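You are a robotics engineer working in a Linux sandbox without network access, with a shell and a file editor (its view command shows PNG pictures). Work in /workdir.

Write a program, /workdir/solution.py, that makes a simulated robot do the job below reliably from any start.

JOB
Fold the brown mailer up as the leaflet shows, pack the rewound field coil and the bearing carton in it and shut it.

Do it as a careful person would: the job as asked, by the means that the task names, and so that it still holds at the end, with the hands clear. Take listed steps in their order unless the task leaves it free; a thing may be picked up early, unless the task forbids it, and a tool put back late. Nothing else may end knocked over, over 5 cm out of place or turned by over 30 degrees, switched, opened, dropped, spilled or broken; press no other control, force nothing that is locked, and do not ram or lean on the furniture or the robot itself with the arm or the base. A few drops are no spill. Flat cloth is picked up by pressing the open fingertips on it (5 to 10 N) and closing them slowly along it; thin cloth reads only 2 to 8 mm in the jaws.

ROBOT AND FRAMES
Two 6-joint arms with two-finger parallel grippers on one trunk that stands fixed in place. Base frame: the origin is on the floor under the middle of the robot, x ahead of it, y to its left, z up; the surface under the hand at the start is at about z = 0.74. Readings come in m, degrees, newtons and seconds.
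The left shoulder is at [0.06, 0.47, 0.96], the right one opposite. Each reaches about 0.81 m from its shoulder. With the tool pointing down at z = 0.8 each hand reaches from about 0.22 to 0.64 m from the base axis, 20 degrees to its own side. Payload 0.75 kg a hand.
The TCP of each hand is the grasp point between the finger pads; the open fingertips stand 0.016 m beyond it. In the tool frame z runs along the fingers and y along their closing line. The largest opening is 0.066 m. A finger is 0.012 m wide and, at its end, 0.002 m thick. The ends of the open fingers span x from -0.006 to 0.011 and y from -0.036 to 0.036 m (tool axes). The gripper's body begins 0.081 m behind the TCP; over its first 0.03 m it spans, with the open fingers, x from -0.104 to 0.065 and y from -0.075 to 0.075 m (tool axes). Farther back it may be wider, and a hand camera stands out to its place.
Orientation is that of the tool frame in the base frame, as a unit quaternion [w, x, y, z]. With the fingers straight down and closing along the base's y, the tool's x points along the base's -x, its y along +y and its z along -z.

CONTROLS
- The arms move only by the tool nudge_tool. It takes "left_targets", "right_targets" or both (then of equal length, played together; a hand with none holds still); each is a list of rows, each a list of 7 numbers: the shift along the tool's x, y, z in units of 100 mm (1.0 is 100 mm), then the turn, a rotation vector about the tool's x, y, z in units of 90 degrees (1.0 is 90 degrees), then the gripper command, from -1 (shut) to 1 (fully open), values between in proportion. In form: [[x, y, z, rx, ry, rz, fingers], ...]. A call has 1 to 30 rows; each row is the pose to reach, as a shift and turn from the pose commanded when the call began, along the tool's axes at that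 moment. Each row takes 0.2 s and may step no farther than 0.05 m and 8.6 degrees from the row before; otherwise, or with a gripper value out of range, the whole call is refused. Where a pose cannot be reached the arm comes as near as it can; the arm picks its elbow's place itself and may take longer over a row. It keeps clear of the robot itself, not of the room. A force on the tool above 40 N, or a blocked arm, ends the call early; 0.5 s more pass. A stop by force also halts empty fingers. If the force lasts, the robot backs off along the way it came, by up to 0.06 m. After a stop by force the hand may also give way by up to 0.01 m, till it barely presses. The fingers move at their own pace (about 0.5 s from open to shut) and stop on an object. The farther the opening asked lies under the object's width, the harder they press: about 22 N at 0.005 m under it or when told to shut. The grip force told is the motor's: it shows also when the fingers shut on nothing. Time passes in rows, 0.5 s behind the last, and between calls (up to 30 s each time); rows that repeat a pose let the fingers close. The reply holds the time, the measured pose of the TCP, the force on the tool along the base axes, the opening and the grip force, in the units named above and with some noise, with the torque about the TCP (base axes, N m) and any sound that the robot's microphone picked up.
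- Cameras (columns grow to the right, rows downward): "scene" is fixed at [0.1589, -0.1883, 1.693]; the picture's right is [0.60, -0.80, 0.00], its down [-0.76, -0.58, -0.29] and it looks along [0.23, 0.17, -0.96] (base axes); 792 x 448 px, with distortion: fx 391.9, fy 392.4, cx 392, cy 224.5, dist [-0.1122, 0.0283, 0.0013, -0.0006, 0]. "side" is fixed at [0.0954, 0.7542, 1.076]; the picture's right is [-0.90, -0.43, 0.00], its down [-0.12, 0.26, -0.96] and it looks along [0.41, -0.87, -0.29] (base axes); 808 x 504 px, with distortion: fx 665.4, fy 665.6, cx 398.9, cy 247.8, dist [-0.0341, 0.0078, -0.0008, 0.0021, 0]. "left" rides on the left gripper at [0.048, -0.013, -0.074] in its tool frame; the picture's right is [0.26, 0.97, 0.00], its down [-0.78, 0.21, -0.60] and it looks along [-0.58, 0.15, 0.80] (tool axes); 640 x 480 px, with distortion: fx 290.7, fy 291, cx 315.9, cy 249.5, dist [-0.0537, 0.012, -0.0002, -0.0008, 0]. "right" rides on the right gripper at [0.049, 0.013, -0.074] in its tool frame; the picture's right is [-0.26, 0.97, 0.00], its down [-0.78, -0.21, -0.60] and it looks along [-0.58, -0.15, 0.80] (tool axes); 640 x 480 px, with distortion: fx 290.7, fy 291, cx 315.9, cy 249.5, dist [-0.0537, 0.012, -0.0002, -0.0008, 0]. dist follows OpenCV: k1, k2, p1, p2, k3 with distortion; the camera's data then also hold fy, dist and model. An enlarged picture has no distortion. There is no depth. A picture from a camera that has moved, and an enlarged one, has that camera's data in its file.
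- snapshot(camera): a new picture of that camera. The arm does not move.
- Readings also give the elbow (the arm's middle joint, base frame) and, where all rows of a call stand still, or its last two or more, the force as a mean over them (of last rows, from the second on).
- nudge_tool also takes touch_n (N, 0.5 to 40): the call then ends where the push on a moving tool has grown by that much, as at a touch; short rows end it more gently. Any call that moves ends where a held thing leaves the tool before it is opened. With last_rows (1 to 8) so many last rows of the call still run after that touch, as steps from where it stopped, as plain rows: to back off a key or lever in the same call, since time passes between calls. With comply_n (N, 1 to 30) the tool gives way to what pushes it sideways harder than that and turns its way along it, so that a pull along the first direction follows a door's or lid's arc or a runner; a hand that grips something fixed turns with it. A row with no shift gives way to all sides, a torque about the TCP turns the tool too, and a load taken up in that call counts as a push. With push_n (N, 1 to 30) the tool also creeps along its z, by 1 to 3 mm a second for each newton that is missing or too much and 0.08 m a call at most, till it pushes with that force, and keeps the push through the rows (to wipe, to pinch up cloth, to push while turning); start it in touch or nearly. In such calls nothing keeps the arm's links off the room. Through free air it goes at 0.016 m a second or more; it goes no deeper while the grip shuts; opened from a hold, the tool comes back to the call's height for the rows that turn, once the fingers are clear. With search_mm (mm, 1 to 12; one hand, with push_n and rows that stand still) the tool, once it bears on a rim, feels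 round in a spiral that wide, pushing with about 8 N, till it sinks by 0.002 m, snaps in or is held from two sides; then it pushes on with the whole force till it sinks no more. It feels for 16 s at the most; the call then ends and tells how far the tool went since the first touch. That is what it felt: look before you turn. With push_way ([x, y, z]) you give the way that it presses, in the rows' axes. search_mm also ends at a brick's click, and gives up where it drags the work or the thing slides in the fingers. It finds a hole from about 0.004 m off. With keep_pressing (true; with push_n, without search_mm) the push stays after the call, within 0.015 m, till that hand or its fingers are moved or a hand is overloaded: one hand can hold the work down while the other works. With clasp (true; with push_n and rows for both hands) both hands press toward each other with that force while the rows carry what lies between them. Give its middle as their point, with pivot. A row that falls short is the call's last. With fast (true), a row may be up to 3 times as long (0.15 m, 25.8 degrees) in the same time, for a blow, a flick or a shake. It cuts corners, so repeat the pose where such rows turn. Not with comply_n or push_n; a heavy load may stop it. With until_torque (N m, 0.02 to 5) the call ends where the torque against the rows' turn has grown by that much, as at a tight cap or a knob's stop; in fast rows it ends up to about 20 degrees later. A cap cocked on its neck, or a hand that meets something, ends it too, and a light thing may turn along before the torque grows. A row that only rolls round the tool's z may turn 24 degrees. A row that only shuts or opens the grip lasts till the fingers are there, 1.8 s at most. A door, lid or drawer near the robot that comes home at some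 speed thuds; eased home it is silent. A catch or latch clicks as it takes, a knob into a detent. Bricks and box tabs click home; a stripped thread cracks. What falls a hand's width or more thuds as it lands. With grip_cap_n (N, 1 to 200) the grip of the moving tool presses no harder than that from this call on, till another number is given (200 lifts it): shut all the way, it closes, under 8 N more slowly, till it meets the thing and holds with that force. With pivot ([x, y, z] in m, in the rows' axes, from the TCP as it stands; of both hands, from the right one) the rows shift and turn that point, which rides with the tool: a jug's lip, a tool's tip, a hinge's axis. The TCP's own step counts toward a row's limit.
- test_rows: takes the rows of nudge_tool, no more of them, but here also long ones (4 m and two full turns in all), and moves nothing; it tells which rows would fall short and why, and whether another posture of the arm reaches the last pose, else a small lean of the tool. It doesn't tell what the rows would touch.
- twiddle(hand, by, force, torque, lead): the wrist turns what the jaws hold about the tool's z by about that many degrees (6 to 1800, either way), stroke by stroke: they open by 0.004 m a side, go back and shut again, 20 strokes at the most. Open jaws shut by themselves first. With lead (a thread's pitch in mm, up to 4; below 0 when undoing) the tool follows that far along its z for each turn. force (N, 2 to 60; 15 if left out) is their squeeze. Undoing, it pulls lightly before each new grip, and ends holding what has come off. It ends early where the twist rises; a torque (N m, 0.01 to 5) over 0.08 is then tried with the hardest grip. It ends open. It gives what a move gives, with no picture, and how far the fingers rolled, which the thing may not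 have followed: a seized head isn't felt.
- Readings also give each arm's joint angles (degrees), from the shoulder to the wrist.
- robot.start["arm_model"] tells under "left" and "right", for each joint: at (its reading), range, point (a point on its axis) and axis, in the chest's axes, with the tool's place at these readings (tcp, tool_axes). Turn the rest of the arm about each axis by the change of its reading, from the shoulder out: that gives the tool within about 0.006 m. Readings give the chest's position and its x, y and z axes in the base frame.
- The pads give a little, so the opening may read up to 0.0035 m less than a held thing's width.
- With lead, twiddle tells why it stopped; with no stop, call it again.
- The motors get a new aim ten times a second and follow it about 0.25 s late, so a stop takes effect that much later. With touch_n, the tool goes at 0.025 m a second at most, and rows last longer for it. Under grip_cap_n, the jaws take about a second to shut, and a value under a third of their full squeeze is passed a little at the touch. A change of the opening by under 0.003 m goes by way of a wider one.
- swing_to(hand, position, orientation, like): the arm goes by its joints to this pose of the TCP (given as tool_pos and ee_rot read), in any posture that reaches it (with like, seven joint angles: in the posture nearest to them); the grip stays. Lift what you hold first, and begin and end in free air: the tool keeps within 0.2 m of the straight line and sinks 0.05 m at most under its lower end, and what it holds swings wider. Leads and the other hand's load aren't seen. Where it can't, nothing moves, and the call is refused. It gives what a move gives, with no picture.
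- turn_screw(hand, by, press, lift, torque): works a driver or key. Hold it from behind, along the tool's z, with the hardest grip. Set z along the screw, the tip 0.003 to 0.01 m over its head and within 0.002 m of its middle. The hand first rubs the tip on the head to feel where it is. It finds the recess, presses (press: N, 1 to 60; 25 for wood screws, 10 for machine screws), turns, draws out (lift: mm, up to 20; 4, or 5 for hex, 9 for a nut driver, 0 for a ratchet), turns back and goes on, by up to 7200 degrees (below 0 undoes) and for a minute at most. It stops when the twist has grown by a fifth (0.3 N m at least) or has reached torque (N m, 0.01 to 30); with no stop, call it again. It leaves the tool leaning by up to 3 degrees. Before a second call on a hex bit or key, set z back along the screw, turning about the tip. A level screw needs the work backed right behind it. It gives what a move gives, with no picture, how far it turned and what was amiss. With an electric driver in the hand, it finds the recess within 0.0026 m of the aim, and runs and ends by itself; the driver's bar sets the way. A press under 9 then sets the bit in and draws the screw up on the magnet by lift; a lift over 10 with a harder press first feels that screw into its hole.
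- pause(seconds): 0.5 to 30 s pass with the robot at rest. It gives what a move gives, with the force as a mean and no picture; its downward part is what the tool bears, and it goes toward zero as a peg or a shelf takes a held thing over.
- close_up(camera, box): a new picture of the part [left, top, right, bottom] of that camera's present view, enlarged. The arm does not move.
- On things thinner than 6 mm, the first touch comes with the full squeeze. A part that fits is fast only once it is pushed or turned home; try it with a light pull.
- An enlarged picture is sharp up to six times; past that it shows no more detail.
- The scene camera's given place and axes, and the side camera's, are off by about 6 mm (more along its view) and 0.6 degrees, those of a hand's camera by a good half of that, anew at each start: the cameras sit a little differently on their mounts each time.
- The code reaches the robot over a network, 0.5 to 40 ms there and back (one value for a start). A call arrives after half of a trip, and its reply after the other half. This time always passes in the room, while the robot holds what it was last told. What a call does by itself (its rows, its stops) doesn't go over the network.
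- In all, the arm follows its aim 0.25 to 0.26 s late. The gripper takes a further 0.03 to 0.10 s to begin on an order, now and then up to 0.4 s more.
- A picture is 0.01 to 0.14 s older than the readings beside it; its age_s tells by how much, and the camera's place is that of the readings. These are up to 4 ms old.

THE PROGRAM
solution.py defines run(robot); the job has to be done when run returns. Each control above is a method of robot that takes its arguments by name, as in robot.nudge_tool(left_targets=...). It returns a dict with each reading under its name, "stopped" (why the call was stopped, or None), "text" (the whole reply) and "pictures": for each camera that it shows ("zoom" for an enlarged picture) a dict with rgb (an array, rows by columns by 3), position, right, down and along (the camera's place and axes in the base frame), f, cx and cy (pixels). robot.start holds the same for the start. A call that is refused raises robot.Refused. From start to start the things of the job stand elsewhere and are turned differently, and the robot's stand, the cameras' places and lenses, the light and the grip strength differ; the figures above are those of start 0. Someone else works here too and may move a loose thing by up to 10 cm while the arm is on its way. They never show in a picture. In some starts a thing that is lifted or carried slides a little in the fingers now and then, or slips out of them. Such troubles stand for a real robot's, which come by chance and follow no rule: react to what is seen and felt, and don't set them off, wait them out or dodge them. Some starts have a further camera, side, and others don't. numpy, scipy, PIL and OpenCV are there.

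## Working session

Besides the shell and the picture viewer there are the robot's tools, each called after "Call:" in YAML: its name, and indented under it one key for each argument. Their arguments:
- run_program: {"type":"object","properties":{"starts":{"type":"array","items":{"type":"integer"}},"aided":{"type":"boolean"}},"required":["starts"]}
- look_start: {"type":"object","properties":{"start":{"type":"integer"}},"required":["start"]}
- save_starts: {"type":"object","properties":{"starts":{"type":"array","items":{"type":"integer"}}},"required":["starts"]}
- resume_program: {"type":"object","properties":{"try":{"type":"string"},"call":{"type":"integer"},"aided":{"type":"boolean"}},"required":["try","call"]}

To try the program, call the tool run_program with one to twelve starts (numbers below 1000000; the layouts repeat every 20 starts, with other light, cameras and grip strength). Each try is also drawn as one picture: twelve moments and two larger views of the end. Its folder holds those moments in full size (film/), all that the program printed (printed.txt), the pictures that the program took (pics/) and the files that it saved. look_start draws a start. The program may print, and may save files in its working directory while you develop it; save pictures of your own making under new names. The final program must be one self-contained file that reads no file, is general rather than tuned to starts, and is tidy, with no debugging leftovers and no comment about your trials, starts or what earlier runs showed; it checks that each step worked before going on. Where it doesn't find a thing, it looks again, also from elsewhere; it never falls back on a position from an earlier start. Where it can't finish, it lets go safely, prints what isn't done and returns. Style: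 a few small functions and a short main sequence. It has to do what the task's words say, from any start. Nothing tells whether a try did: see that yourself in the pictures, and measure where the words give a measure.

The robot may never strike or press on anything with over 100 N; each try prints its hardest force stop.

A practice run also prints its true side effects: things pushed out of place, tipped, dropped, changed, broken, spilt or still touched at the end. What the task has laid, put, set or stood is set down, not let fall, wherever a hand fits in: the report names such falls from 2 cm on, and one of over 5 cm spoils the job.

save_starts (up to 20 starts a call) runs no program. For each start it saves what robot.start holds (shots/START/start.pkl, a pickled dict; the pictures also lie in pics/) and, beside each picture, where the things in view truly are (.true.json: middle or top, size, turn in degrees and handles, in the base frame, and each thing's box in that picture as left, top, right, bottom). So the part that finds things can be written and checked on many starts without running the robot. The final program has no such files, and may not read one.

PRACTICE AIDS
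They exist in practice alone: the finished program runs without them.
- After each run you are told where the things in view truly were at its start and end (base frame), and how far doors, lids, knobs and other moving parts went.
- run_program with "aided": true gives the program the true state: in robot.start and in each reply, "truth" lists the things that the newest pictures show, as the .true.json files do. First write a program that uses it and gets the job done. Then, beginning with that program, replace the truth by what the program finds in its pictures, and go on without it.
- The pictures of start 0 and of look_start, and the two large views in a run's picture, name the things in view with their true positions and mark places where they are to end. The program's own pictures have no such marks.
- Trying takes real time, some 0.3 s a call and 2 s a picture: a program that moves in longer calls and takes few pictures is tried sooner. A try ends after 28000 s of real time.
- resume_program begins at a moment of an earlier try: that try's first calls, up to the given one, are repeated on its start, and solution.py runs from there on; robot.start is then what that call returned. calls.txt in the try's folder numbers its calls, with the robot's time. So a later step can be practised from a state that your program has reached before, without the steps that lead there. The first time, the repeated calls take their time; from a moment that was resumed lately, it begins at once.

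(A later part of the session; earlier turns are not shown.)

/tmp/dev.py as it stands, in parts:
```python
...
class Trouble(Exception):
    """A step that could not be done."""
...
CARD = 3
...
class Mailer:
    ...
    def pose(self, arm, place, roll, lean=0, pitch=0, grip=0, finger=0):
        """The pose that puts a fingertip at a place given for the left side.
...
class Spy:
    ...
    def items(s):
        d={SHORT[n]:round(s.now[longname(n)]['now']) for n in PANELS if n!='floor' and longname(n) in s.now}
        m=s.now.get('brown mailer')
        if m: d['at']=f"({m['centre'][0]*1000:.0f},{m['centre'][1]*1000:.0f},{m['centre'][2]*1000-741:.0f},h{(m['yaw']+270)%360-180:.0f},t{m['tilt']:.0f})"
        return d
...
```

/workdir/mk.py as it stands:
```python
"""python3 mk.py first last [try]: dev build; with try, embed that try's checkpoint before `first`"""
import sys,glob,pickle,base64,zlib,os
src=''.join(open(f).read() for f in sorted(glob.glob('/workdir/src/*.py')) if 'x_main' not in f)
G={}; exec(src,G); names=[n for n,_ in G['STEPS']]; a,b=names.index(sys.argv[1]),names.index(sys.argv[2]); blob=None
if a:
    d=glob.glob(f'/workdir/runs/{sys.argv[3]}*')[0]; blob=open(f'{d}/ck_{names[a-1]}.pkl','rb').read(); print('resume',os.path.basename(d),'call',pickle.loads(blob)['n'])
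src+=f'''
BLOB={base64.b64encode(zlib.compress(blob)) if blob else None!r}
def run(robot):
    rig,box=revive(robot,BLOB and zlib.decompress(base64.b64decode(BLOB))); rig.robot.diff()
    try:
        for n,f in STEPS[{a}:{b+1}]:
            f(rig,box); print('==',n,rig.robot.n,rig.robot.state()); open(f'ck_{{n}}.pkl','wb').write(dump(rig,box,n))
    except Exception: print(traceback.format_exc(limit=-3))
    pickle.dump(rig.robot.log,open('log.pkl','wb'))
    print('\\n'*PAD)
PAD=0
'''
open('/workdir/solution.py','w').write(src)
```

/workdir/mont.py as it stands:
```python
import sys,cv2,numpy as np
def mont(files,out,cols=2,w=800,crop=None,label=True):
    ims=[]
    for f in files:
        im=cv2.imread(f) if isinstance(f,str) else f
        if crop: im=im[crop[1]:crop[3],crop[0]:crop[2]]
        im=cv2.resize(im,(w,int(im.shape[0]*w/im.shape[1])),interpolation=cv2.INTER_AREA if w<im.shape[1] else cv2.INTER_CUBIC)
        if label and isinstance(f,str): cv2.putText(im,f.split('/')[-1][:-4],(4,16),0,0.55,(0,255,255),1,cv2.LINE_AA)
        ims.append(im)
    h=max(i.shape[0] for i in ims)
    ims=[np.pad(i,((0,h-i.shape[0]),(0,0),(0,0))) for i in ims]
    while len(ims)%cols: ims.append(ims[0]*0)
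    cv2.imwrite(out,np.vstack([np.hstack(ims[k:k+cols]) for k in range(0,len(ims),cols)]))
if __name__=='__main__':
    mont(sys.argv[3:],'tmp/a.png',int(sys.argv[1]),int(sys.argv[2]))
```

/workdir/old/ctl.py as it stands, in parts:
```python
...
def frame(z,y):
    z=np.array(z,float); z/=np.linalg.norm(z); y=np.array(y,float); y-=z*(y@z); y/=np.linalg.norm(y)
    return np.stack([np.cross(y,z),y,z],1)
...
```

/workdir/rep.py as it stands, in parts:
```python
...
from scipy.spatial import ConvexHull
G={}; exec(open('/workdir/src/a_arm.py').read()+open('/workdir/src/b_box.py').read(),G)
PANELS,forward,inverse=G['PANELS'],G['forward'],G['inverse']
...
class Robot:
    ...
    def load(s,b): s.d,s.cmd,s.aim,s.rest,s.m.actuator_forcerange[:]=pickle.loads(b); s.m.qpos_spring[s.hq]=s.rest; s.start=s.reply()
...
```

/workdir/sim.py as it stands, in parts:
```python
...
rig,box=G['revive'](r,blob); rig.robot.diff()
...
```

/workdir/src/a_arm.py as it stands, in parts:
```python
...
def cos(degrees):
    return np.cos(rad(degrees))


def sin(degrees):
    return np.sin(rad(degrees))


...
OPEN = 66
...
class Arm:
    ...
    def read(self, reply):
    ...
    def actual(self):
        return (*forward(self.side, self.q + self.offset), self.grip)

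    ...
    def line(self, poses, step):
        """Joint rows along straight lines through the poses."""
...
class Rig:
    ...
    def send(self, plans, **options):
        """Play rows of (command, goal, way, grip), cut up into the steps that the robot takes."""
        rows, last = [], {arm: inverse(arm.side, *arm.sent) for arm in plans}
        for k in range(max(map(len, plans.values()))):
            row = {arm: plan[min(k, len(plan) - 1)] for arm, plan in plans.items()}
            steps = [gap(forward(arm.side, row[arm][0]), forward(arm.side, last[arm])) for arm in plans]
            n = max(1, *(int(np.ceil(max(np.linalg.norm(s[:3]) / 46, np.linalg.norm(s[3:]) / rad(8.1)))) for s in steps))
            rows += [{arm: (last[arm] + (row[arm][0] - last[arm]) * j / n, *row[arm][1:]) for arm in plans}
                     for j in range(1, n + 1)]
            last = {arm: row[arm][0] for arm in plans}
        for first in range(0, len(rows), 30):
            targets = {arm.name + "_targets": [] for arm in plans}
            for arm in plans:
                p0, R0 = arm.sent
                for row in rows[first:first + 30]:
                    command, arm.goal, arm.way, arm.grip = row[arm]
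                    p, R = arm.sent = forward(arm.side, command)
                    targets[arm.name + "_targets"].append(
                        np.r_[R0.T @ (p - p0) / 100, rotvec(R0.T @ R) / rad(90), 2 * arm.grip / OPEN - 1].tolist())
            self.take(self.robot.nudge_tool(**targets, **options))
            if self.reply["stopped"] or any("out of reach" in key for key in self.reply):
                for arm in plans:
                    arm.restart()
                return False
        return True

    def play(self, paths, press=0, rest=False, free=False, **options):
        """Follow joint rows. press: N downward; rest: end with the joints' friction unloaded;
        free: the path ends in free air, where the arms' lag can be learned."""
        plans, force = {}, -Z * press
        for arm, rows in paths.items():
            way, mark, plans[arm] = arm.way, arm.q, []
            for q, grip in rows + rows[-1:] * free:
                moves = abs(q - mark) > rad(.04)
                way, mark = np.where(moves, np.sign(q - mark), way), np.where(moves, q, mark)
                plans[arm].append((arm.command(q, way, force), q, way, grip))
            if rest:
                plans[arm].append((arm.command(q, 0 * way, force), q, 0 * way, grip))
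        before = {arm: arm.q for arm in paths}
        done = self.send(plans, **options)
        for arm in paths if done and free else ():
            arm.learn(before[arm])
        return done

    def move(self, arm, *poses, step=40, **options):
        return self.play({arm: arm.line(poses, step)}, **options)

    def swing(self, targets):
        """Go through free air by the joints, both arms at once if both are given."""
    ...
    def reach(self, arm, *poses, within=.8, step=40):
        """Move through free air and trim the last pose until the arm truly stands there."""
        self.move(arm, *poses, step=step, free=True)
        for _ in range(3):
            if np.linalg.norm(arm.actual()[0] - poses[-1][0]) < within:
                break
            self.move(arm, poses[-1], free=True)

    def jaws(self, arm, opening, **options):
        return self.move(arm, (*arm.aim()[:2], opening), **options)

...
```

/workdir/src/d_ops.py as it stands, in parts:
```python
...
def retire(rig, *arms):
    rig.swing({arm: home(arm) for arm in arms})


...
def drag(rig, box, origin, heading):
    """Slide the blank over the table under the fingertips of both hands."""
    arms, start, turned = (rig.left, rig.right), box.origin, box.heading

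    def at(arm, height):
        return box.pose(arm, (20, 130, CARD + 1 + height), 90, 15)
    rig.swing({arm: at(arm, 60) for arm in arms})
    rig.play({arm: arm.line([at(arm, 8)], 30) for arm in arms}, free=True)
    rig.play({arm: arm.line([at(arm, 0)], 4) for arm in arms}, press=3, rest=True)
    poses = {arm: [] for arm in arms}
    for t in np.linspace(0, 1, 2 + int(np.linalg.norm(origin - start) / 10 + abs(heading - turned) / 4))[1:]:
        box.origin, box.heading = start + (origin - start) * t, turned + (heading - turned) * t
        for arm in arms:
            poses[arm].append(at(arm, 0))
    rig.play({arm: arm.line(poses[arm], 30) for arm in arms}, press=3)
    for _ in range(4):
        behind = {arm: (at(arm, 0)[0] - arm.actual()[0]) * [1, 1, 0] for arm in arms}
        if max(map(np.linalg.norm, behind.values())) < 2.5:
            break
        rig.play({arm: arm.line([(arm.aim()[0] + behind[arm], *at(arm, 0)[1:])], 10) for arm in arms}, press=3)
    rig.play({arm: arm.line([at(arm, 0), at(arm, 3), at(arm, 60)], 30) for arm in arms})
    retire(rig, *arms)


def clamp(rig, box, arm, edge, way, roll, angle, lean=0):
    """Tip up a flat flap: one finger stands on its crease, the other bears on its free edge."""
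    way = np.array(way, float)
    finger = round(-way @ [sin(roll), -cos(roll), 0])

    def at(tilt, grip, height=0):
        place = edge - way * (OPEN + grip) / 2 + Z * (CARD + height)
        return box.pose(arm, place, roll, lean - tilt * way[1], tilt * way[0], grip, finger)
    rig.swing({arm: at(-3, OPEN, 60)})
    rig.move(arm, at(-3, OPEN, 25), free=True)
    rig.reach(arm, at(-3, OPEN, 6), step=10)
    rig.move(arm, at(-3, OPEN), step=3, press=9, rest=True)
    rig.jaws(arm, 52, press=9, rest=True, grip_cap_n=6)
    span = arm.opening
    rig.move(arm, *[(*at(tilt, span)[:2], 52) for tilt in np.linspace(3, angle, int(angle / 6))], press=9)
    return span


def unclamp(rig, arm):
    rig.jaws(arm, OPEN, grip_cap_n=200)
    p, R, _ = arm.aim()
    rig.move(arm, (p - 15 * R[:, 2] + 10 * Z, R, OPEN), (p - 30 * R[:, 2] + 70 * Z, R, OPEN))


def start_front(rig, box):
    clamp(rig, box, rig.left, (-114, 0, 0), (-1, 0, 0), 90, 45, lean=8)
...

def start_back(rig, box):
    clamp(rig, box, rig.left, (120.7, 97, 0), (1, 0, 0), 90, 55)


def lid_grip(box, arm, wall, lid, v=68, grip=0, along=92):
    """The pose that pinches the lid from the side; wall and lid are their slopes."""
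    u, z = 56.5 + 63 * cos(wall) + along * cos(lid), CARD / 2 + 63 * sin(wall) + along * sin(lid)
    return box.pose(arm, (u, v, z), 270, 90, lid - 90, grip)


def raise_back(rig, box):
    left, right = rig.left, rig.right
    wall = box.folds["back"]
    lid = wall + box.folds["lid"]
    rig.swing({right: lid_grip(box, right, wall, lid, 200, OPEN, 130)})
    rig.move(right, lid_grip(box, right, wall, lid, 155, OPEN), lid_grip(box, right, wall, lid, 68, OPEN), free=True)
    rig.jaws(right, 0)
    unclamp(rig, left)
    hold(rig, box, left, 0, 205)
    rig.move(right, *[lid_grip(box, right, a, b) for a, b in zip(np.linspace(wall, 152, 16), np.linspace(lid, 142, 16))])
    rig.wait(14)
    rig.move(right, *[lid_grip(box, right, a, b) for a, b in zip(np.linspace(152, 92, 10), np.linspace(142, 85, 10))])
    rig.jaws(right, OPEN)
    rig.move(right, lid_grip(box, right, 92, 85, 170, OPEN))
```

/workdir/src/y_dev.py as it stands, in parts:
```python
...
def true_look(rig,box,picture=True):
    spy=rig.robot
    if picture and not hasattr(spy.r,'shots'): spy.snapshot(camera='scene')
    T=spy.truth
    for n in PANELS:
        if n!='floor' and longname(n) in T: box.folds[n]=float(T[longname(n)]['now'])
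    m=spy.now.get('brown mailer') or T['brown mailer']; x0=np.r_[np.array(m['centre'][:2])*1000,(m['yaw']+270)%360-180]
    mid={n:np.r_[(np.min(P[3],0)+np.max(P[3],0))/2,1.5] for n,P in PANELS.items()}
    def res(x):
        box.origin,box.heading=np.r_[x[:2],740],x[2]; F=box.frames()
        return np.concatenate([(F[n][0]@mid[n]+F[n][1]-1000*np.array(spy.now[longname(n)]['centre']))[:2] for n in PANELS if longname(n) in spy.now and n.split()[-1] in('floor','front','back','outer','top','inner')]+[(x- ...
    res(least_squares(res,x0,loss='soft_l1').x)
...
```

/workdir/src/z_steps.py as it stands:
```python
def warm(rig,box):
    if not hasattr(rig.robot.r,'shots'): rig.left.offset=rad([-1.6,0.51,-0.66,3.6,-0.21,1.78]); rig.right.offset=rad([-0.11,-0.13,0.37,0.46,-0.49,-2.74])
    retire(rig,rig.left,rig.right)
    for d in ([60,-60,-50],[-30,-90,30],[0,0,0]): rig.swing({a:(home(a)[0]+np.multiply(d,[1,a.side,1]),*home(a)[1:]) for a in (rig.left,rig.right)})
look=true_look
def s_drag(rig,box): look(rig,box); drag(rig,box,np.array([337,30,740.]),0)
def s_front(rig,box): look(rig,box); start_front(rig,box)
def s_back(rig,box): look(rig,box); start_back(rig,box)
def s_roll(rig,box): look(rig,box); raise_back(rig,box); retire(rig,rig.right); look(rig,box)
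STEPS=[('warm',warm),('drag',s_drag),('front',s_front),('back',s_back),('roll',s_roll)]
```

```bash
cd /workdir && sed -i "s/hasattr(rig.robot.r,'shots')/hasattr(type(rig.robot.r),'shot')/; s/hasattr(spy.r,'shots')/hasattr(type(spy.r),'shot')/" src/z_steps.py src/y_dev.py && sed -i 's/arms}, press=3/arms}, press=6/g' src/d_ops.py && sed -i 's/\[337,30,740.\]/[337,45,740.]/' src/z_steps.py && python3 mk.py warm roll
```

```text
(no output)
```

Call:
run_program:
  starts: [0]
  aided: true

```text
start 0: the program ran to its end; ended at 39 s after 32 calls; force stops 0; side effects: pk mailer left side is still touched; picture: runs/017_start0/film.png
truly, at the start (base frame, m): brown mailer middle [0.349, 0.038, 0.741], turned -70.0 degrees; rewound field coil middle [0.471, -0.202, 0.748], turned -18.0 degrees; brown mailer inside top [0.353, 0.039, 0.743], turned -70.0 degrees; bearing carton middle [0.356, -0.248, 0.748], turned -115.0 degrees; brown mailer right inner wall middle [0.417, -0.144, 0.741], turned to 0.0 degrees (shut 90.0, open 0.0); brown mailer right wall top middle [0.405, -0.112, 0.741], turned to 0.0 degrees (shut 90.0, open 0.0); brown mailer right front ear middle [0.308, -0.1, 0.741], turned to -0.0 degrees (shut 90.0, open 0.0); brown mailer right outer wall middle [0.393, -0.08, 0.741], turned to -0.0 degrees (shut 90.0, open 0.0); brown mailer left outer wall middle [0.306, 0.155, 0.741], turned to -0.0 degrees (shut 90.0, open 0.0); brown mailer left back ear middle [0.391, 0.176, 0.741], turned to 0.0 degrees (shut 90.0, open 0.0); brown mailer left wall top middle [0.294, 0.188, 0.741], turned to 0.0 degrees (shut 90.0, open 0.0); brown mailer back wall middle [0.432, 0.068, 0.741], turned to -0.0 degrees (shut 90.0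, open 0.0); brown mailer left front ear middle [0.228, 0.115, 0.741], turned to -0.0 degrees (shut 90.0, open 0.0); brown mailer front wall middle [0.267, 0.007, 0.741], turned to 0.0 degrees (shut 90.0, open 0.0); brown mailer left inner wall middle [0.282, 0.22, 0.741], turned to 0.0 degrees (shut 90.0, open 0.0); brown mailer right back ear middle [0.47, -0.04, 0.741], turned to 0.0 degrees (shut 90.0, open 0.0)
truly, at the end (base frame, m): brown mailer middle [0.359, 0.04, 0.742], turned -85.0 degrees; rewound field coil middle [0.471, -0.202, 0.748], turned -18.0 degrees; brown mailer inside top [0.363, 0.041, 0.743], turned -85.0 degrees; bearing carton middle [0.356, -0.248, 0.748], turned -115.0 degrees; brown mailer left back ear middle [0.435, 0.163, 0.742], turned to 1.3 degrees (shut 90.0, open 0.0); brown mailer left outer wall middle [0.347, 0.165, 0.741], turned to -0.0 degrees (shut 90.0, open 0.0); brown mailer left wall top middle [0.344, 0.2, 0.742], turned to 0.5 degrees (shut 90.0, open 0.0); brown mailer back wall middle [0.447, 0.049, 0.742], turned to 0.1 degrees (shut 90.0, open 0.0); brown mailer left inner wall middle [0.341, 0.234, 0.742], turned to -0.0 degrees (shut 90.0, open 0.0); brown mailer left lid wing middle [0.523, 0.161, 0.742], turned to 0.0 degrees (shut 90.0, open 0.0); brown mailer left front ear middle [0.262, 0.147, 0.742], turned to 0.1 degrees (shut 90.0, open 0.0); brown mailer lid middle [0.533, 0.057, 0.742], turned to -0.1 degrees (shut 90.0, open 0.0); brown mailer front wall middle [0.272, 0.032, 0.742], turned to 0.2 degrees (shut 90.0, open 0.0); brown mailer right inner wall middle [0.377, -0.153, 0.742], turned to -0.0 degrees (shut 90.0, open 0.0); brown mailer right wall top middle [0.374, -0.119, 0.742],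 turned to 0.4 degrees (shut 90.0, open 0.0); yellow pilot lamp middle [0.37, 0.351, 0.763], turned -90.0 degrees
truly, parts that move: brown mailer right inner wall turns from 90 (shut) to 0 (open) degrees: 0 at the start, 0 to 0 on the way, -0 at the end; brown mailer right wall top turns from 90 (shut) to 0 (open) degrees: 0 at the start, 0 to 0.4 on the way, 0.4 at the end; brown mailer right front ear turns from 90 (shut) to 0 (open) degrees: -0 at the start, -0 to 0.1 on the way, 0.1 at the end; brown mailer right outer wall turns from 90 (shut) to 0 (open) degrees: -0 at the start, -0 to 0.1 on the way, -0 at the end; brown mailer left outer wall turns from 90 (shut) to 0 (open) degrees: -0 at the start, -0.1 to 0.3 on the way, -0 at the end; brown mailer left back ear turns from 90 (shut) to 0 (open) degrees: 0 at the start, 0 to 1.3 on the way, 1.3 at the end; brown mailer left wall top turns from 90 (shut) to 0 (open) degrees: 0 at the start, 0 to 0.5 on the way, 0.5 at the end; brown mailer back wall turns from 90 (shut) to 0 (open) degrees: -0 at the start, -0.1 to 0.1 on the way, 0.1 at the end
 e(0.2,0.8,-0.3) op65.8 R5 tip(317,-141,175.7) e(-3.5,1.7,1.0) op66.1 | 
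4 t8 L4 tip(348,273,145.0) e(-1.7,0.8,0.3) op65.8 R4 tip(350,-232,144.0) e(-0.2,0.3,-0.7) op66.1 | 
== warm 4 at=(349,38,0,h20,t0)
6 t9 L6 tip(20,130,63.3) e(-0.3,-0.3,-0.7) op0.0 R6 tip(20,-129,65.5) e(0.1,1.5,1.5) op0.0 | 
7 t10 L3 tip(21,130,12.1) e(0.7,0.0,0.1) op0.0 R3 tip(19,-128,14.3) e(-0.7,1.6,2.3) op0.0 | 
8 t12 L3 tip(19,133,5.2) e(-0.8,2.9,1.2) op0.0 R3 tip(17,-132,4.7) e(-2.8,-2.0,0.8) op0.0 | 
9 t14 L7 tip(11,122,5.1) e(-9.3,-8.4,1.1) op0.0 R7 tip(34,-139,4.9) e(13.5,-8.6,0.9) op0.0 | at=(352,32,1,h10,t0)
10 t15 L2 tip(21,128,5.2) e(-7.9,-10.5,1.2) op0.0 R2 tip(20,-131,5.3) e(13.4,-9.0,1.3) op0.0 | at=(353,39,0,h6,t0)
11 t16 L4 tip(22,132,62.3) e(1.7,1.6,-1.7) op0.0 R4 tip(19,-134,60.0) e(-0.8,-3.5,-4.0) op0.0 | at=(353,39,1,h6,t0)
12 t18 L5 tip(13,228,145.4) e(0.3,0.6,0.7) op65.8 R5 tip(14,-279,142.1) e(1.2,-1.7,-2.6) op66.1 | 
== drag 12 at=(353,39,1,h6,t0)
14 t20 L8 tip(-82,-3,62.1) e(-1.1,-3.5,0.8) op65.8 | 
15 t21 L2 tip(-80,-2,27.9) e(1.2,-2.3,1.6) op65.8 | 
16 t22 L3 tip(-81,1,7.2) e(-0.1,0.6,-0.0) op65.8 | 
17 t23 L3 tip(-82,2,3.2) e(-0.5,2.0,2.0) op65.8 | 
18 t24 L2 tip(-86,2,3.1) e(-5.2,1.6,1.9) op56.4 | at=(352,39,1,h6,t0)
19 t26 L7 tip(-77,2,20.8) e(-5.2,0.7,-1.5) op49.0 | at=(351,39,1,h6,t0)
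20 t27 L1 tip(-79,-0,27.4) e(-6.1,-0.3,4.3) op64.1 | at=(353,38,1,h6,t0)
21 t28 L3 tip(-51,7,106.0) e(0.6,2.4,-8.1) op66.1 | at=(357,41,1,h5,t0)
== front 21 at=(357,41,1,h5,t0)
23 t30 L7 tip(87,98,55.7) e(-0.1,1.1,-5.6) op66.1 | 
24 t31 L2 tip(89,99,24.5) e(1.2,1.5,-1.8) op66.1 | 
25 t32 L3 tip(87,98,6.4) e(-0.3,0.6,-0.8) op66.1 | 
26 t33 L2 tip(87,99,5.7) e(-1.1,1.9,-1.6) op66.1 | 
27 t34 L2 tip(87,98,6.6) e(-0.3,0.6,-0.7) op66.1 | 
28 t35 L2 tip(86,97,6.1) e(-1.4,-0.3,-1.2) op66.1 | 
29 t36 L3 tip(88,99,1.9) e(0.5,1.6,0.6) op65.3 | 
30 t37 L2 tip(89,99,1.9) e(0.8,1.4,0.6) op61.5 | at=(358,41,1,h5,t0)
31 t39 L9 tip(72,100,24.4) e(-1.9,2.6,-3.2) op49.5 | lbe=1 at=(359,40,1,h5,t0)
== back 31 lbe=1 at=(359,40,1,h5,t0)
Traceback (most recent call last):
  File "solution.py", line 407, in raise_back
    rig.swing({right: lid_grip(box, right, wall, lid, 200, OPEN, 130)})
    ~~~~~~~~~^^^^^^^^^^^^^^^^^^^^^^^^^^^^^^^^^^^^^^^^^^^^^^^^^^^^^^^^^^
  File "solution.py", line 235, in swing
    q = arm.joints(pose)
  File "solution.py", line 152, in joints
    raise Trouble(f"a place is out of the {self.name} arm's reach")
<run_path>.Trouble: a place is out of the right arm's reach
```

```bash
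cd /workdir && python3 - <<'E'
import pickle,numpy as np
for n in ('warm','drag','front','back'):
    s=pickle.load(open(f'runs/017_start0/ck_{n}.pkl','rb')); print(n,s['box']['origin'],s['box']['heading'])
for n,k,kw,r in pickle.load(open('/workdir/runs/017_start0/log.pkl','rb')):
    if 7<=n<=11: print(n,r['left_tool_pos'],r['right_tool_pos'],r['left_contact_force'],r['right_contact_force'])
    if n==13: print([(t['name'][12:],t['centre']) for t in r['truth']])
E
```

```text
warm [  0.   0. 740.] 0
drag [337.  45. 740.] 0.0
front [352.86243162  39.00007453 740.        ] 5.595301622372683
back [357.00008727  40.57070405 740.        ] 5.343517058034688
7 [0.3261, 0.1746, 0.7692] [0.4124, -0.0771, 0.7699] [1.2, -1.4, 4.4] [1.1, 1.6, 3.2]
8 [0.3237, 0.1768, 0.7623] [0.4117, -0.0813, 0.7603] [-6.2, 8.0, 13.7] [-9.6, -7.6, 8.3]
9 [0.3509, 0.1727, 0.7633] [0.3704, -0.0947, 0.7605] [-11.5, 3.4, 17.1] [8.2, 2.9, 3.5]
10 [0.3615, 0.1791, 0.7634] [0.3567, -0.0865, 0.7608] [-9.6, 0.6, 12.9] [8.0, 4.5, 2.6]
11 [0.3603, 0.182, 0.8205] [0.3562, -0.0898, 0.8157] [0.2, 0.1, -5.6] [-1.1, -0.2, -5.4]Traceback (most recent call last):
  File "<stdin>", line 6, in <module>
KeyError: 'centre'
```

```bash
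cd /workdir && python3 - <<'E'
s=open('src/a_arm.py').read()
s=s.replace('''    def play(self, paths, press=0, rest=False, free=False, **options):
        """Follow joint rows. press: N downward; rest: end with the joints' friction unloaded;
        free: the path ends in free air, where the arms' lag can be learned."""
        plans, force = {}, -Z * press
        for arm, rows in paths.items():
            way, mark, plans[arm] = arm.way, arm.q, []
''','''    def play(self, paths, press=0, pull=None, rest=False, free=False, **options):
        """Follow joint rows. press: N downward; pull: a further force for each arm; rest: end with
        the joints' friction unloaded; free: the path ends in free air, where lag can be learned."""
        plans = {}
        for arm, rows in paths.items():
            way, mark, plans[arm] = arm.way, arm.q, []
            force = -Z * press + (pull[arm] if pull else 0)
''')
open('src/a_arm.py','w').write(s)
s=open('src/d_ops.py').read()
a=s.index('    poses = {arm: [] for'); b=s.index('def unclamp')
s=s[:a]+'''    poses = {arm: [] for arm in arms}
    for t in np.linspace(0, 1, 2 + int(np.linalg.norm(origin - start) / 10 + abs(heading - turned) / 3))[1:]:
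        box.origin, box.heading = start + (origin - start) * t, turned + (heading - turned) * t
        for arm in arms:
            poses[arm].append(at(arm, 0))
    for _ in range(4):
        behind = {arm: (at(arm, 0)[0] - arm.actual()[0]) * [1, 1, 0] for arm in arms}
        if max(map(np.linalg.norm, behind.values())) < 3:
            break
        pull = {arm: FRICTION * 7 * way / max(np.linalg.norm(way), 3) + (0 if len(poses[arm]) > 1 else way / 4) for arm, way in behind.items()}
        rig.play({arm: arm.line(poses[arm], 30) for arm in arms}, press=7, pull=pull)
        poses = {arm: [at(arm, 0)] for arm in arms}
    rig.play({arm: arm.line([at(arm, 0), at(arm, 3), at(arm, 60)], 30) for arm in arms})
    retire(rig, *arms)


FRICTION = .5


def clamp(rig, box, arm, edge, way, roll, angle, lean=0):
    """Tip up a flat flap: one finger stands on its crease, the other bears on its free edge."""
    way, tilt = np.array(way, float), -2
    finger = round(-way @ [sin(roll), -cos(roll), 0])

    def at(tilt, height=0):
        place = edge - way * OPEN + Z * (CARD + 5 * sin(lean) + height)
        return box.pose(arm, place, roll, lean - tilt * way[1], tilt * way[0], arm.opening, finger)
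    rig.jaws(arm, OPEN) if arm.grip < OPEN else None
    rig.swing({arm: at(tilt, 60)})
    rig.move(arm, (*at(tilt, 25)[:2], OPEN), free=True)
    rig.reach(arm, (*at(tilt, 6)[:2], OPEN), step=10, within=1.2)
    for _ in range(3):
        rig.move(arm, (*at(tilt)[:2], OPEN), step=3, press=12, rest=True)
        drop = arm.actual()[1][2, 1] * arm.side * finger * OPEN
        print('drop', round(drop, 2))
        if abs(drop - 2.2) < .35:
            break
        tilt += np.degrees((drop - 2.2) / OPEN)
    rig.jaws(arm, 0, press=12, rest=True, grip_cap_n=7)
    rig.move(arm, *[(*at(t)[:2], 0) for t in [0, 2, *np.linspace(6, angle, int(angle / 6))]], press=12)


'''+s[b:]
s=s.replace("arms}, press=6","arms}, press=7")
open('src/d_ops.py','w').write(s)
E
time python3 sim.py warm roll x=349 y=38 a=20 film=6
```

```text
1 t3 L14 tip(350,273,144.9) e(0.1,0.3,0.2) op66.0 R14 tip(350,-232,144.0) e(-0.5,0.0,-0.7) op66.0 | 
2 t5 L4 tip(410,212,94.5) e(-0.3,-0.8,-0.2) op66.0 R4 tip(410,-172,95.4) e(0.2,0.1,0.7) op66.0 | 
3 t6 L5 tip(319,182,174.6) e(-0.5,-0.3,-0.1) op66.0 R5 tip(319,-142,175.1) e(-0.6,0.6,0.4) op66.0 | at=(349,38,1,h20,t0)
4 t8 L4 tip(350,273,144.6) e(0.1,0.2,-0.1) op66.0 R4 tip(351,-233,144.6) e(0.6,-0.8,-0.1) op66.0 | 
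== warm 7s q4>58 at=(349,38,1,h20,t0) 
    
5 t9 L6 tip(19,130,63.4) e(-0.7,0.1,-0.6) op-1.0 R6 tip(20,-129,64.6) e(-0.1,1.0,0.6) op-1.0 | 
6 t10 L3 tip(20,130,12.1) e(-0.4,-0.0,0.1) op-1.0 R3 tip(19,-130,11.9) e(-0.5,0.4,-0.1) op-1.0 | 
7 t11 L3 tip(18,133,4.1) e(-1.4,3.3,0.1) op-1.0 R3 tip(18,-132,4.2) e(-2.1,-2.0,0.2) op-1.0 | lt=1 li=-1 rt=1 ri=-1
8 t14 L9 tip(19,130,4.2) e(-1.0,0.4,0.2) op-1.0 R9 tip(25,-134,4.2) e(5.3,-3.8,0.2) op-1.0 | at=(344,41,1,h5,t0)
9 t14 L1 tip(19,130,4.1) e(-0.4,0.2,0.1) op-1.0 R1 tip(25,-134,4.1) e(4.4,-3.5,0.1) op-1.0 | 
10 t15 L1 tip(20,130,4.0) e(-0.2,0.1,0.0) op-1.0 R1 tip(24,-133,4.1) e(3.9,-3.1,0.1) op-1.0 | 
11 t16 L1 tip(20,130,4.1) e(-0.0,0.0,0.1) op-1.0 R1 tip(23,-133,4.1) e(3.4,-2.7,0.1) op-1.0 | 
12 t17 L4 tip(20,130,63.8) e(0.1,0.0,-0.2) op-1.0 R4 tip(20,-130,63.9) e(-0.1,0.3,-0.1) op-1.0 | lt=0 li=0 rt=0 ri=0
13 t19 L5 tip(13,228,144.7) e(-0.0,0.4,-0.0) op66.0 R5 tip(13,-278,144.6) e(0.2,-0.1,-0.1) op66.0 | 
== drag 11s q4>21 at=(344,41,1,h5,t0) 
    R outer / R-f1 8.3; R outer / R-f-1 7.7; L outer / L-f1 8.5; L outer / L-f-1 8.4
14 t21 L8 tip(-82,-1,62.8) e(-1.4,-0.7,0.3) op66.0 | 
15 t22 L2 tip(-81,-0,27.8) e(0.4,-0.0,0.3) op66.0 | 
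16 t23 L3 tip(-81,0,8.4) e(0.2,0.3,-0.2) op66.0 | 
17 t24 L3 tip(-82,3,2.3) e(-1.0,2.8,-0.3) op66.0 | 
drop 2.28
18 t25 L2 tip(-80,3,2.2) e(1.2,2.7,-0.4) op58.9 | at=(344,41,0,h4,t0)
19 t27 L9 tip(-59,18,4.0) e(8.7,16.5,-19.9) op-1.1 | F=15 lfe=-1 rfe=-1 at=(341,52,1,h3,t0)
20 t28 L1 tip(-70,-1,28.2) e(-0.9,-0.8,3.6) op66.0 | F=16 at=(348,40,1,h4,t0)
21 t29 L3 tip(-48,4,115.5) e(0.2,-0.1,0.0) op66.0 | 
== front 10s q4>39 F=16 lfe=-1 rfe=-1 at=(348,40,1,h4,t0) 
    floor / L-f1 15.0; front l / L-f-1 3.4; front / L-f-1 11.3; front / L-f1 6.3
22 t31 L7 tip(88,97,62.3) e(0.7,0.2,0.4) op66.0 | 
23 t32 L3 tip(88,97,26.9) e(0.2,0.2,0.0) op66.0 | 
24 t33 L3 tip(87,97,7.7) e(-0.3,0.1,-0.2) op66.0 | 
25 t34 L3 tip(85,99,1.5) e(-2.2,2.0,-0.4) op65.8 | 
drop 2.8
26 t35 L2 tip(85,99,1.4) e(-2.0,1.9,-0.7) op65.8 | 
drop 2.67
27 t36 L2 tip(86,99,1.5) e(-1.7,1.7,-0.9) op66.1 | rbe=-1 rw=-1 ro=-1
drop 2.42
28 t37 L2 tip(86,99,1.7) e(-1.6,1.6,-0.7) op63.9 | lbe=1 ro=0
29 t39 L11 tip(74,99,27.4) e(0.9,1.9,-1.7) op57.3 | B=54 L=-7 T=-1 rbe=0 rw=0 at=(345,41,1,h3,t0)
== back 11s q4>34 F=16 B=54 L=-7 T=-1 lfe=-1 lbe=1 rfe=-1 at=(345,41,1,h3,t0) 
    L-f1 / table 12.7; L outer / L-f-1 14.4; L back ear / L-f1 12.2; floor / L-f-1 3.1; L back ear / L-f-1 9.2
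30 t46 R30 tip(170,-193,146.4) e(0.2,-0.1,0.2) op66.0 | B=6 L=-8 T=0 lbe=11 lw=-1 rbe=-1 rw=-1 at=(348,49,1,h3,t0)
31 t47 R2 tip(182,-200,147.7) e(0.3,-0.2,0.1) op66.0 | B=5 L=-7 rbe=0 at=(348,49,0,h3,t0)
32 t48 R6 tip(155,-66,120.0) e(-1.2,1.6,0.1) op66.0 | B=4 L=-6 T=1 at=(348,49,1,h3,t0)
33 t49 R1 tip(156,-68,119.3) e(0.3,0.3,-0.6) op-1.0 | at=(348,49,0,h3,t0)
34 t50 L1 tip(77,99,32.0) e(2.5,1.4,2.7) op66.0 | L=-5 at=(350,47,1,h3,t0)
35 t51 L3 tip(51,97,116.3) e(0.7,0.1,-0.0) op66.0 | 
36 t54 L15 tip(-0,205,74.8) e(-0.2,-0.3,0.1) op50.0 | 
37 t56 L3 tip(-0,205,12.9) e(-0.1,-0.0,0.2) op50.0 | 
38 t57 L3 tip(-2,207,4.5) e(-1.7,2.3,-0.2) op50.0 | lt=-1
39 t60 R16 tip(-71,-68,87.9) e(0.9,-0.4,0.2) op-1.0 | li=1 at=(350,46,1,h3,t0)
40 t74 | 
41 t77 R10 tip(62,-68,156.2) e(-0.0,-0.2,0.1) op-1.0 | 
42 t78 R1 tip(63,-68,155.2) e(0.3,-0.1,-0.8) op66.0 | 
43 t79 R3 tip(63,-170,156.0) e(0.6,-0.5,-0.1) op66.0 | 
44 t85 R27 tip(-8,-274,145.1) e(0.8,-0.3,0.4) op66.0 | 
== roll 45s q4>23 F=16 B=4 L=-5 T=1 lfe=-1 lbe=11 lw=-1 lt=-1 li=1 rfe=-1 rw=-1 at=(350,46,1,h3,t0) 
    L back ear / L-f1 13.5; L back ear / L-f-1 20.5; L outer / L-f-1 20.9; floor / L-rail 10.6; L outer / L-rail 1.7; L inner / L-f1 7.2; L inner / L-f-1 4.4; R inner / R-d405 2.5
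real	0m44.695s
user	0m42.774s
sys	0m0.534s
```

```bash
cd /workdir && cat > tmp/dbg.py <<'E'
import sys,glob,pickle,numpy as np,mujoco
sys.path.insert(0,'.'); import rep
np.set_printoptions(precision=2,suppress=True,linewidth=200)
src=''.join(open(f).read() for f in sorted(glob.glob('/workdir/src/*.py')))
G={}; exec(src,G); G['VERBOSE']=0
r=rep.Robot(x=349,y=38,a=20); w,blob=pickle.load(open('tmp/ck_a_warm.pkl','rb')); r.load(w); rig,box=G['revive'](r,blob)
old=r.step
def step(T,to=None):
    old(T,to); m,d=r.m,r.d; out=[]
    for c in range(d.ncon):
        g=[m.geom(i).name for i in d.contact[c].geom]
        if any('right-' in x for x in g):
            F=np.zeros(6); mujoco.mj_contactForce(m,d,c,F); b=d.body('floor'); out.append(((d.contact[c].pos-b.xpos)@b.xmat.reshape(3,3)*1000,F[:3],d.contact[c].friction[0],d.contact[c].frame[:3]))
    if out: print(round(d.time,1),len(out),out[0][0],sum(o[1] for o in out),out[0][2],out[0][3])
r.step=step
G['s_drag'](rig,box)
E
python3 tmp/dbg.py
```

```text
10.7 2 [  17.82 -136.93    2.86] [1.48 0.86 0.82] 1.2 [ 0. -0.  1.]
10.9 2 [  17.93 -136.87    2.87] [10.12 -2.44  2.46] 1.2 [ 0. -0.  1.]
11.4 2 [  18.11 -136.77    2.92] [ 8.44 -1.76  1.38] 1.2 [ 0. -0.  1.]
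11.6 2 [  18.15 -136.72    2.93] [ 8.93 -0.59 -1.76] 1.2 [ 0. -0.  1.]
11.8 2 [  16.07 -136.59    2.85] [ 9.7   0.39 -5.54] 1.2 [ 0. -0.  1.]
12.0 2 [  14.74 -136.35    2.95] [ 9.87 -0.21 -5.85] 1.2 [ 0. -0.  1.]
12.2 2 [  13.42 -136.12    2.97] [11.18  0.11 -6.7 ] 1.2 [0. 0. 1.]
12.4 2 [  11.98 -135.88    2.96] [10.68 -0.15 -5.8 ] 1.2 [ 0. -0.  1.]
12.6 2 [  10.66 -135.77    2.98] [10.86  0.28 -6.02] 1.2 [0. 0. 1.]
12.8 2 [   9.21 -135.64    2.94] [ 8.33 -0.19 -4.89] 1.2 [ 0. -0.  1.]
13.0 2 [   8.12 -135.56    2.86] [10.22 -0.5  -5.74] 1.2 [ 0. -0.  1.]
13.2 2 [   6.89 -135.53    2.96] [ 0.06  0.02 -0.07] 1.2 [ 0. -0.  1.]
13.7 2 [   5.63 -135.45    2.89] [ 6.54 -0.21 -3.97] 1.2 [ 0. -0.  1.]
13.9 2 [   5.47 -135.4     2.97] [ 9.06 -2.17 -4.83] 1.2 [0. 0. 1.]
14.4 2 [   5.14 -135.09    2.87] [13.82 -4.34 -4.47] 1.2 [ 0. -0.  1.]
14.6 2 [   5.01 -134.95    2.94] [14.15 -4.33 -4.27] 1.2 [0. 0. 1.]
15.1 2 [   4.73 -134.64    2.85] [13.39 -3.73 -4.39] 1.2 [ 0. -0.  1.]
15.3 2 [   4.61 -134.52    2.85] [13.52 -3.73 -4.16] 1.2 [ 0. -0.  1.]
15.8 2 [   4.34 -134.22    2.85] [12.25 -3.23 -4.12] 1.2 [ 0. -0.  1.]
16.0 4 [   4.3  -134.15    2.91] [11.8  -3.14 -1.05] 1.2 [ 0. -0.  1.]
```

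```bash
cd /workdir && python3 - <<'E'
s=open('src/d_ops.py').read()
s=s.replace('''def start_back(rig, box):
''','''def start_back(rig, box):
    rig.swing({rig.right: lid_grip(box, rig.right, 55, 65, 220, OPEN, 190)})
    rig.move(rig.right, lid_grip(box, rig.right, 55, 47, 165, OPEN), free=True)
''').replace('''    rig.swing({right: lid_grip(box, right, wall, lid, 200, OPEN, 130)})
''','''    if wall < 30:
        raise Trouble("the back wall did not come up")
''').replace("lid_grip(box, right, wall, lid, 155, OPEN), lid_grip","lid_grip(box, right, wall, lid, 150, OPEN), lid_grip")
open('src/d_ops.py','w').write(s)
E
python3 mk.py drag roll 017
```

```text
resume 017_start0 call 4
```

Call:
resume_program:
  try: "017_start0"
  call: 4
  aided: true

```text
start 0: the program ran to its end; ended at 17 s after 9 calls; force stops 0; side effects: none; picture: runs/018_start0/film.png
truly, at the start (base frame, m): brown mailer middle [0.349, 0.038, 0.741], turned -70.0 degrees; rewound field coil middle [0.471, -0.202, 0.748], turned -18.0 degrees; brown mailer inside top [0.353, 0.039, 0.743], turned -70.0 degrees; bearing carton middle [0.356, -0.248, 0.748], turned -115.0 degrees; brown mailer right inner wall middle [0.417, -0.144, 0.741], turned to 0.0 degrees (shut 90.0, open 0.0); brown mailer right wall top middle [0.405, -0.112, 0.741], turned to 0.0 degrees (shut 90.0, open 0.0); brown mailer right front ear middle [0.308, -0.1, 0.741], turned to -0.0 degrees (shut 90.0, open 0.0); brown mailer right outer wall middle [0.393, -0.08, 0.741], turned to -0.0 degrees (shut 90.0, open 0.0); brown mailer left outer wall middle [0.306, 0.155, 0.741], turned to -0.0 degrees (shut 90.0, open 0.0); brown mailer left back ear middle [0.391, 0.176, 0.741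], turned to 0.0 degrees (shut 90.0, open 0.0); brown mailer left wall top middle [0.294, 0.188, 0.741], turned to 0.0 degrees (shut 90.0, open 0.0); brown mailer back wall middle [0.432, 0.068, 0.741], turned to -0.0 degrees (shut 90.0, open 0.0); brown mailer left front ear middle [0.228, 0.115, 0.741], turned to -0.0 degrees (shut 90.0, open 0.0); brown mailer front wall middle [0.267, 0.007, 0.741], turned to 0.0 degrees (shut 90.0, open 0.0); brown mailer left inner wall middle [0.282, 0.22, 0.741], turned to 0.0 degrees (shut 90.0, open 0.0); brown mailer right back ear middle [0.47, -0.04, 0.741], turned to 0.0 degrees (shut 90.0, open 0.0)
truly, at the end (base frame, m): brown mailer middle [0.35, 0.04, 0.742], turned -86.0 degrees; rewound field coil middle [0.471, -0.202, 0.748], turned -18.0 degrees; brown mailer inside top [0.354, 0.04, 0.743], turned -86.0 degrees; bearing carton middle [0.356, -0.248, 0.748], turned -115.0 degrees; yellow pilot lamp middle [0.37, 0.351, 0.763], turned -90.0 degrees; brown mailer left inner wall middle [0.336, 0.234, 0.742], turned to -0.0 degrees (shut 90.0, open 0.0); red link plug middle [0.31, 0.349, 0.762], turned -90.0 degrees; brown mailer left wall top middle [0.338, 0.199, 0.742], turned to 0.7 degrees (shut 90.0, open 0.0); brown mailer right inner wall middle [0.365, -0.154, 0.742], turned to -0.0 degrees (shut 90.0, open 0.0); red pilot lamp middle [0.37, 0.395, 0.763], turned -90.0 degrees; brown mailer left outer wall middle [0.341, 0.165, 0.741], turned to -0.0 degrees (shut 90.0, open 0.0); blue link plug middle [0.31, 0.395, 0.762], turned -90.0 degrees; brown mailer right wall top middle [0.362, -0.119, 0.742], turned to 0.5 degrees (shut 90.0, open 0.0); lamp block middle [0.34, 0.395, 0.747], turned -90.0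 degrees; brown mailer left back ear middle [0.428, 0.161, 0.742], turned to 0.1 degrees (shut 90.0, open 0.0); brown mailer right outer wall middle [0.36, -0.085, 0.741], turned to -0.0 degrees (shut 90.0, open 0.0)
truly, parts that move: brown mailer right inner wall turns from 90 (shut) to 0 (open) degrees: 0 at the start, 0 to 0 on the way, -0 at the end; brown mailer right wall top turns from 90 (shut) to 0 (open) degrees: 0 at the start, 0 to 0.5 on the way, 0.5 at the end; brown mailer right front ear turns from 90 (shut) to 0 (open) degrees: -0 at the start, -0 to -0 on the way, 0 at the end; brown mailer right outer wall turns from 90 (shut) to 0 (open) degrees: -0 at the start, -0 to -0 on the way, -0 at the end; brown mailer left outer wall turns from 90 (shut) to 0 (open) degrees: -0 at the start, -0.1 to -0 on the way, -0 at the end; brown mailer left back ear turns from 90 (shut) to 0 (open) degrees: 0 at the start, 0 to 0.1 on the way, 0.1 at the end; brown mailer left wall top turns from 90 (shut) to 0 (open) degrees: 0 at the start, 0 to 0.7 on the way, 0.7 at the end; brown mailer back wall turns from 90 (shut) to 0 (open) degrees: -0 at the start, -0 to -0 on the way, 0 at the end
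6 t9 L6 tip(19,130,63.2) e(-0.9,-0.1,-0.8) op0.0 R6 tip(20,-129,65.5) e(-0.2,1.4,1.5) op0.1 | 
7 t10 L3 tip(22,130,12.0) e(1.7,-0.0,-0.0) op0.0 R3 tip(20,-128,15.2) e(-0.2,1.9,3.2) op0.1 | 
8 t12 L3 tip(20,134,5.1) e(-0.1,3.4,1.1) op0.0 R3 tip(17,-132,4.6) e(-2.5,-1.6,0.6) op0.1 | lt=1
9 t14 L9 tip(23,130,5.1) e(2.9,-0.4,1.1) op0.0 R9 tip(21,-131,5.0) e(0.9,-1.2,1.0) op0.1 | at=(350,40,0,h4,t0)
10 t16 L4 tip(23,130,62.5) e(3.3,-0.2,-1.5) op0.0 R4 tip(19,-131,60.5) e(-0.5,-0.4,-3.5) op0.1 | at=(350,40,1,h4,t0)
11 t17 L5 tip(14,225,144.1) e(1.4,-2.1,-0.6) op66.1 R5 tip(11,-280,143.4) e(-2.0,-2.0,-1.3) op65.7 | 
== drag 11 lt=1 at=(350,40,1,h4,t0)
Traceback (most recent call last):
  File "solution.py", line 445, in call
    r=getattr(s.r,k)(**kw); s.n+=1; s.note(r) if 't' in r else None
Refused: 1.0030303030303034 is not a number from -1 to 1
```

```bash
cd /workdir && sed -i 's|2 \* arm.grip / OPEN - 1\]|min(2 * arm.grip / OPEN - 1, 1)]|' src/a_arm.py && python3 - <<'E'
s=open('/workdir/src/z_steps.py').read()
s=s.replace("('drag',s_drag),","('drag',s_drag),('drag2',s_drag),")
open('/workdir/src/z_steps.py','w').write(s)
E
python3 mk.py drag2 roll 018
```

```text
resume 018_start0 call 11
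```

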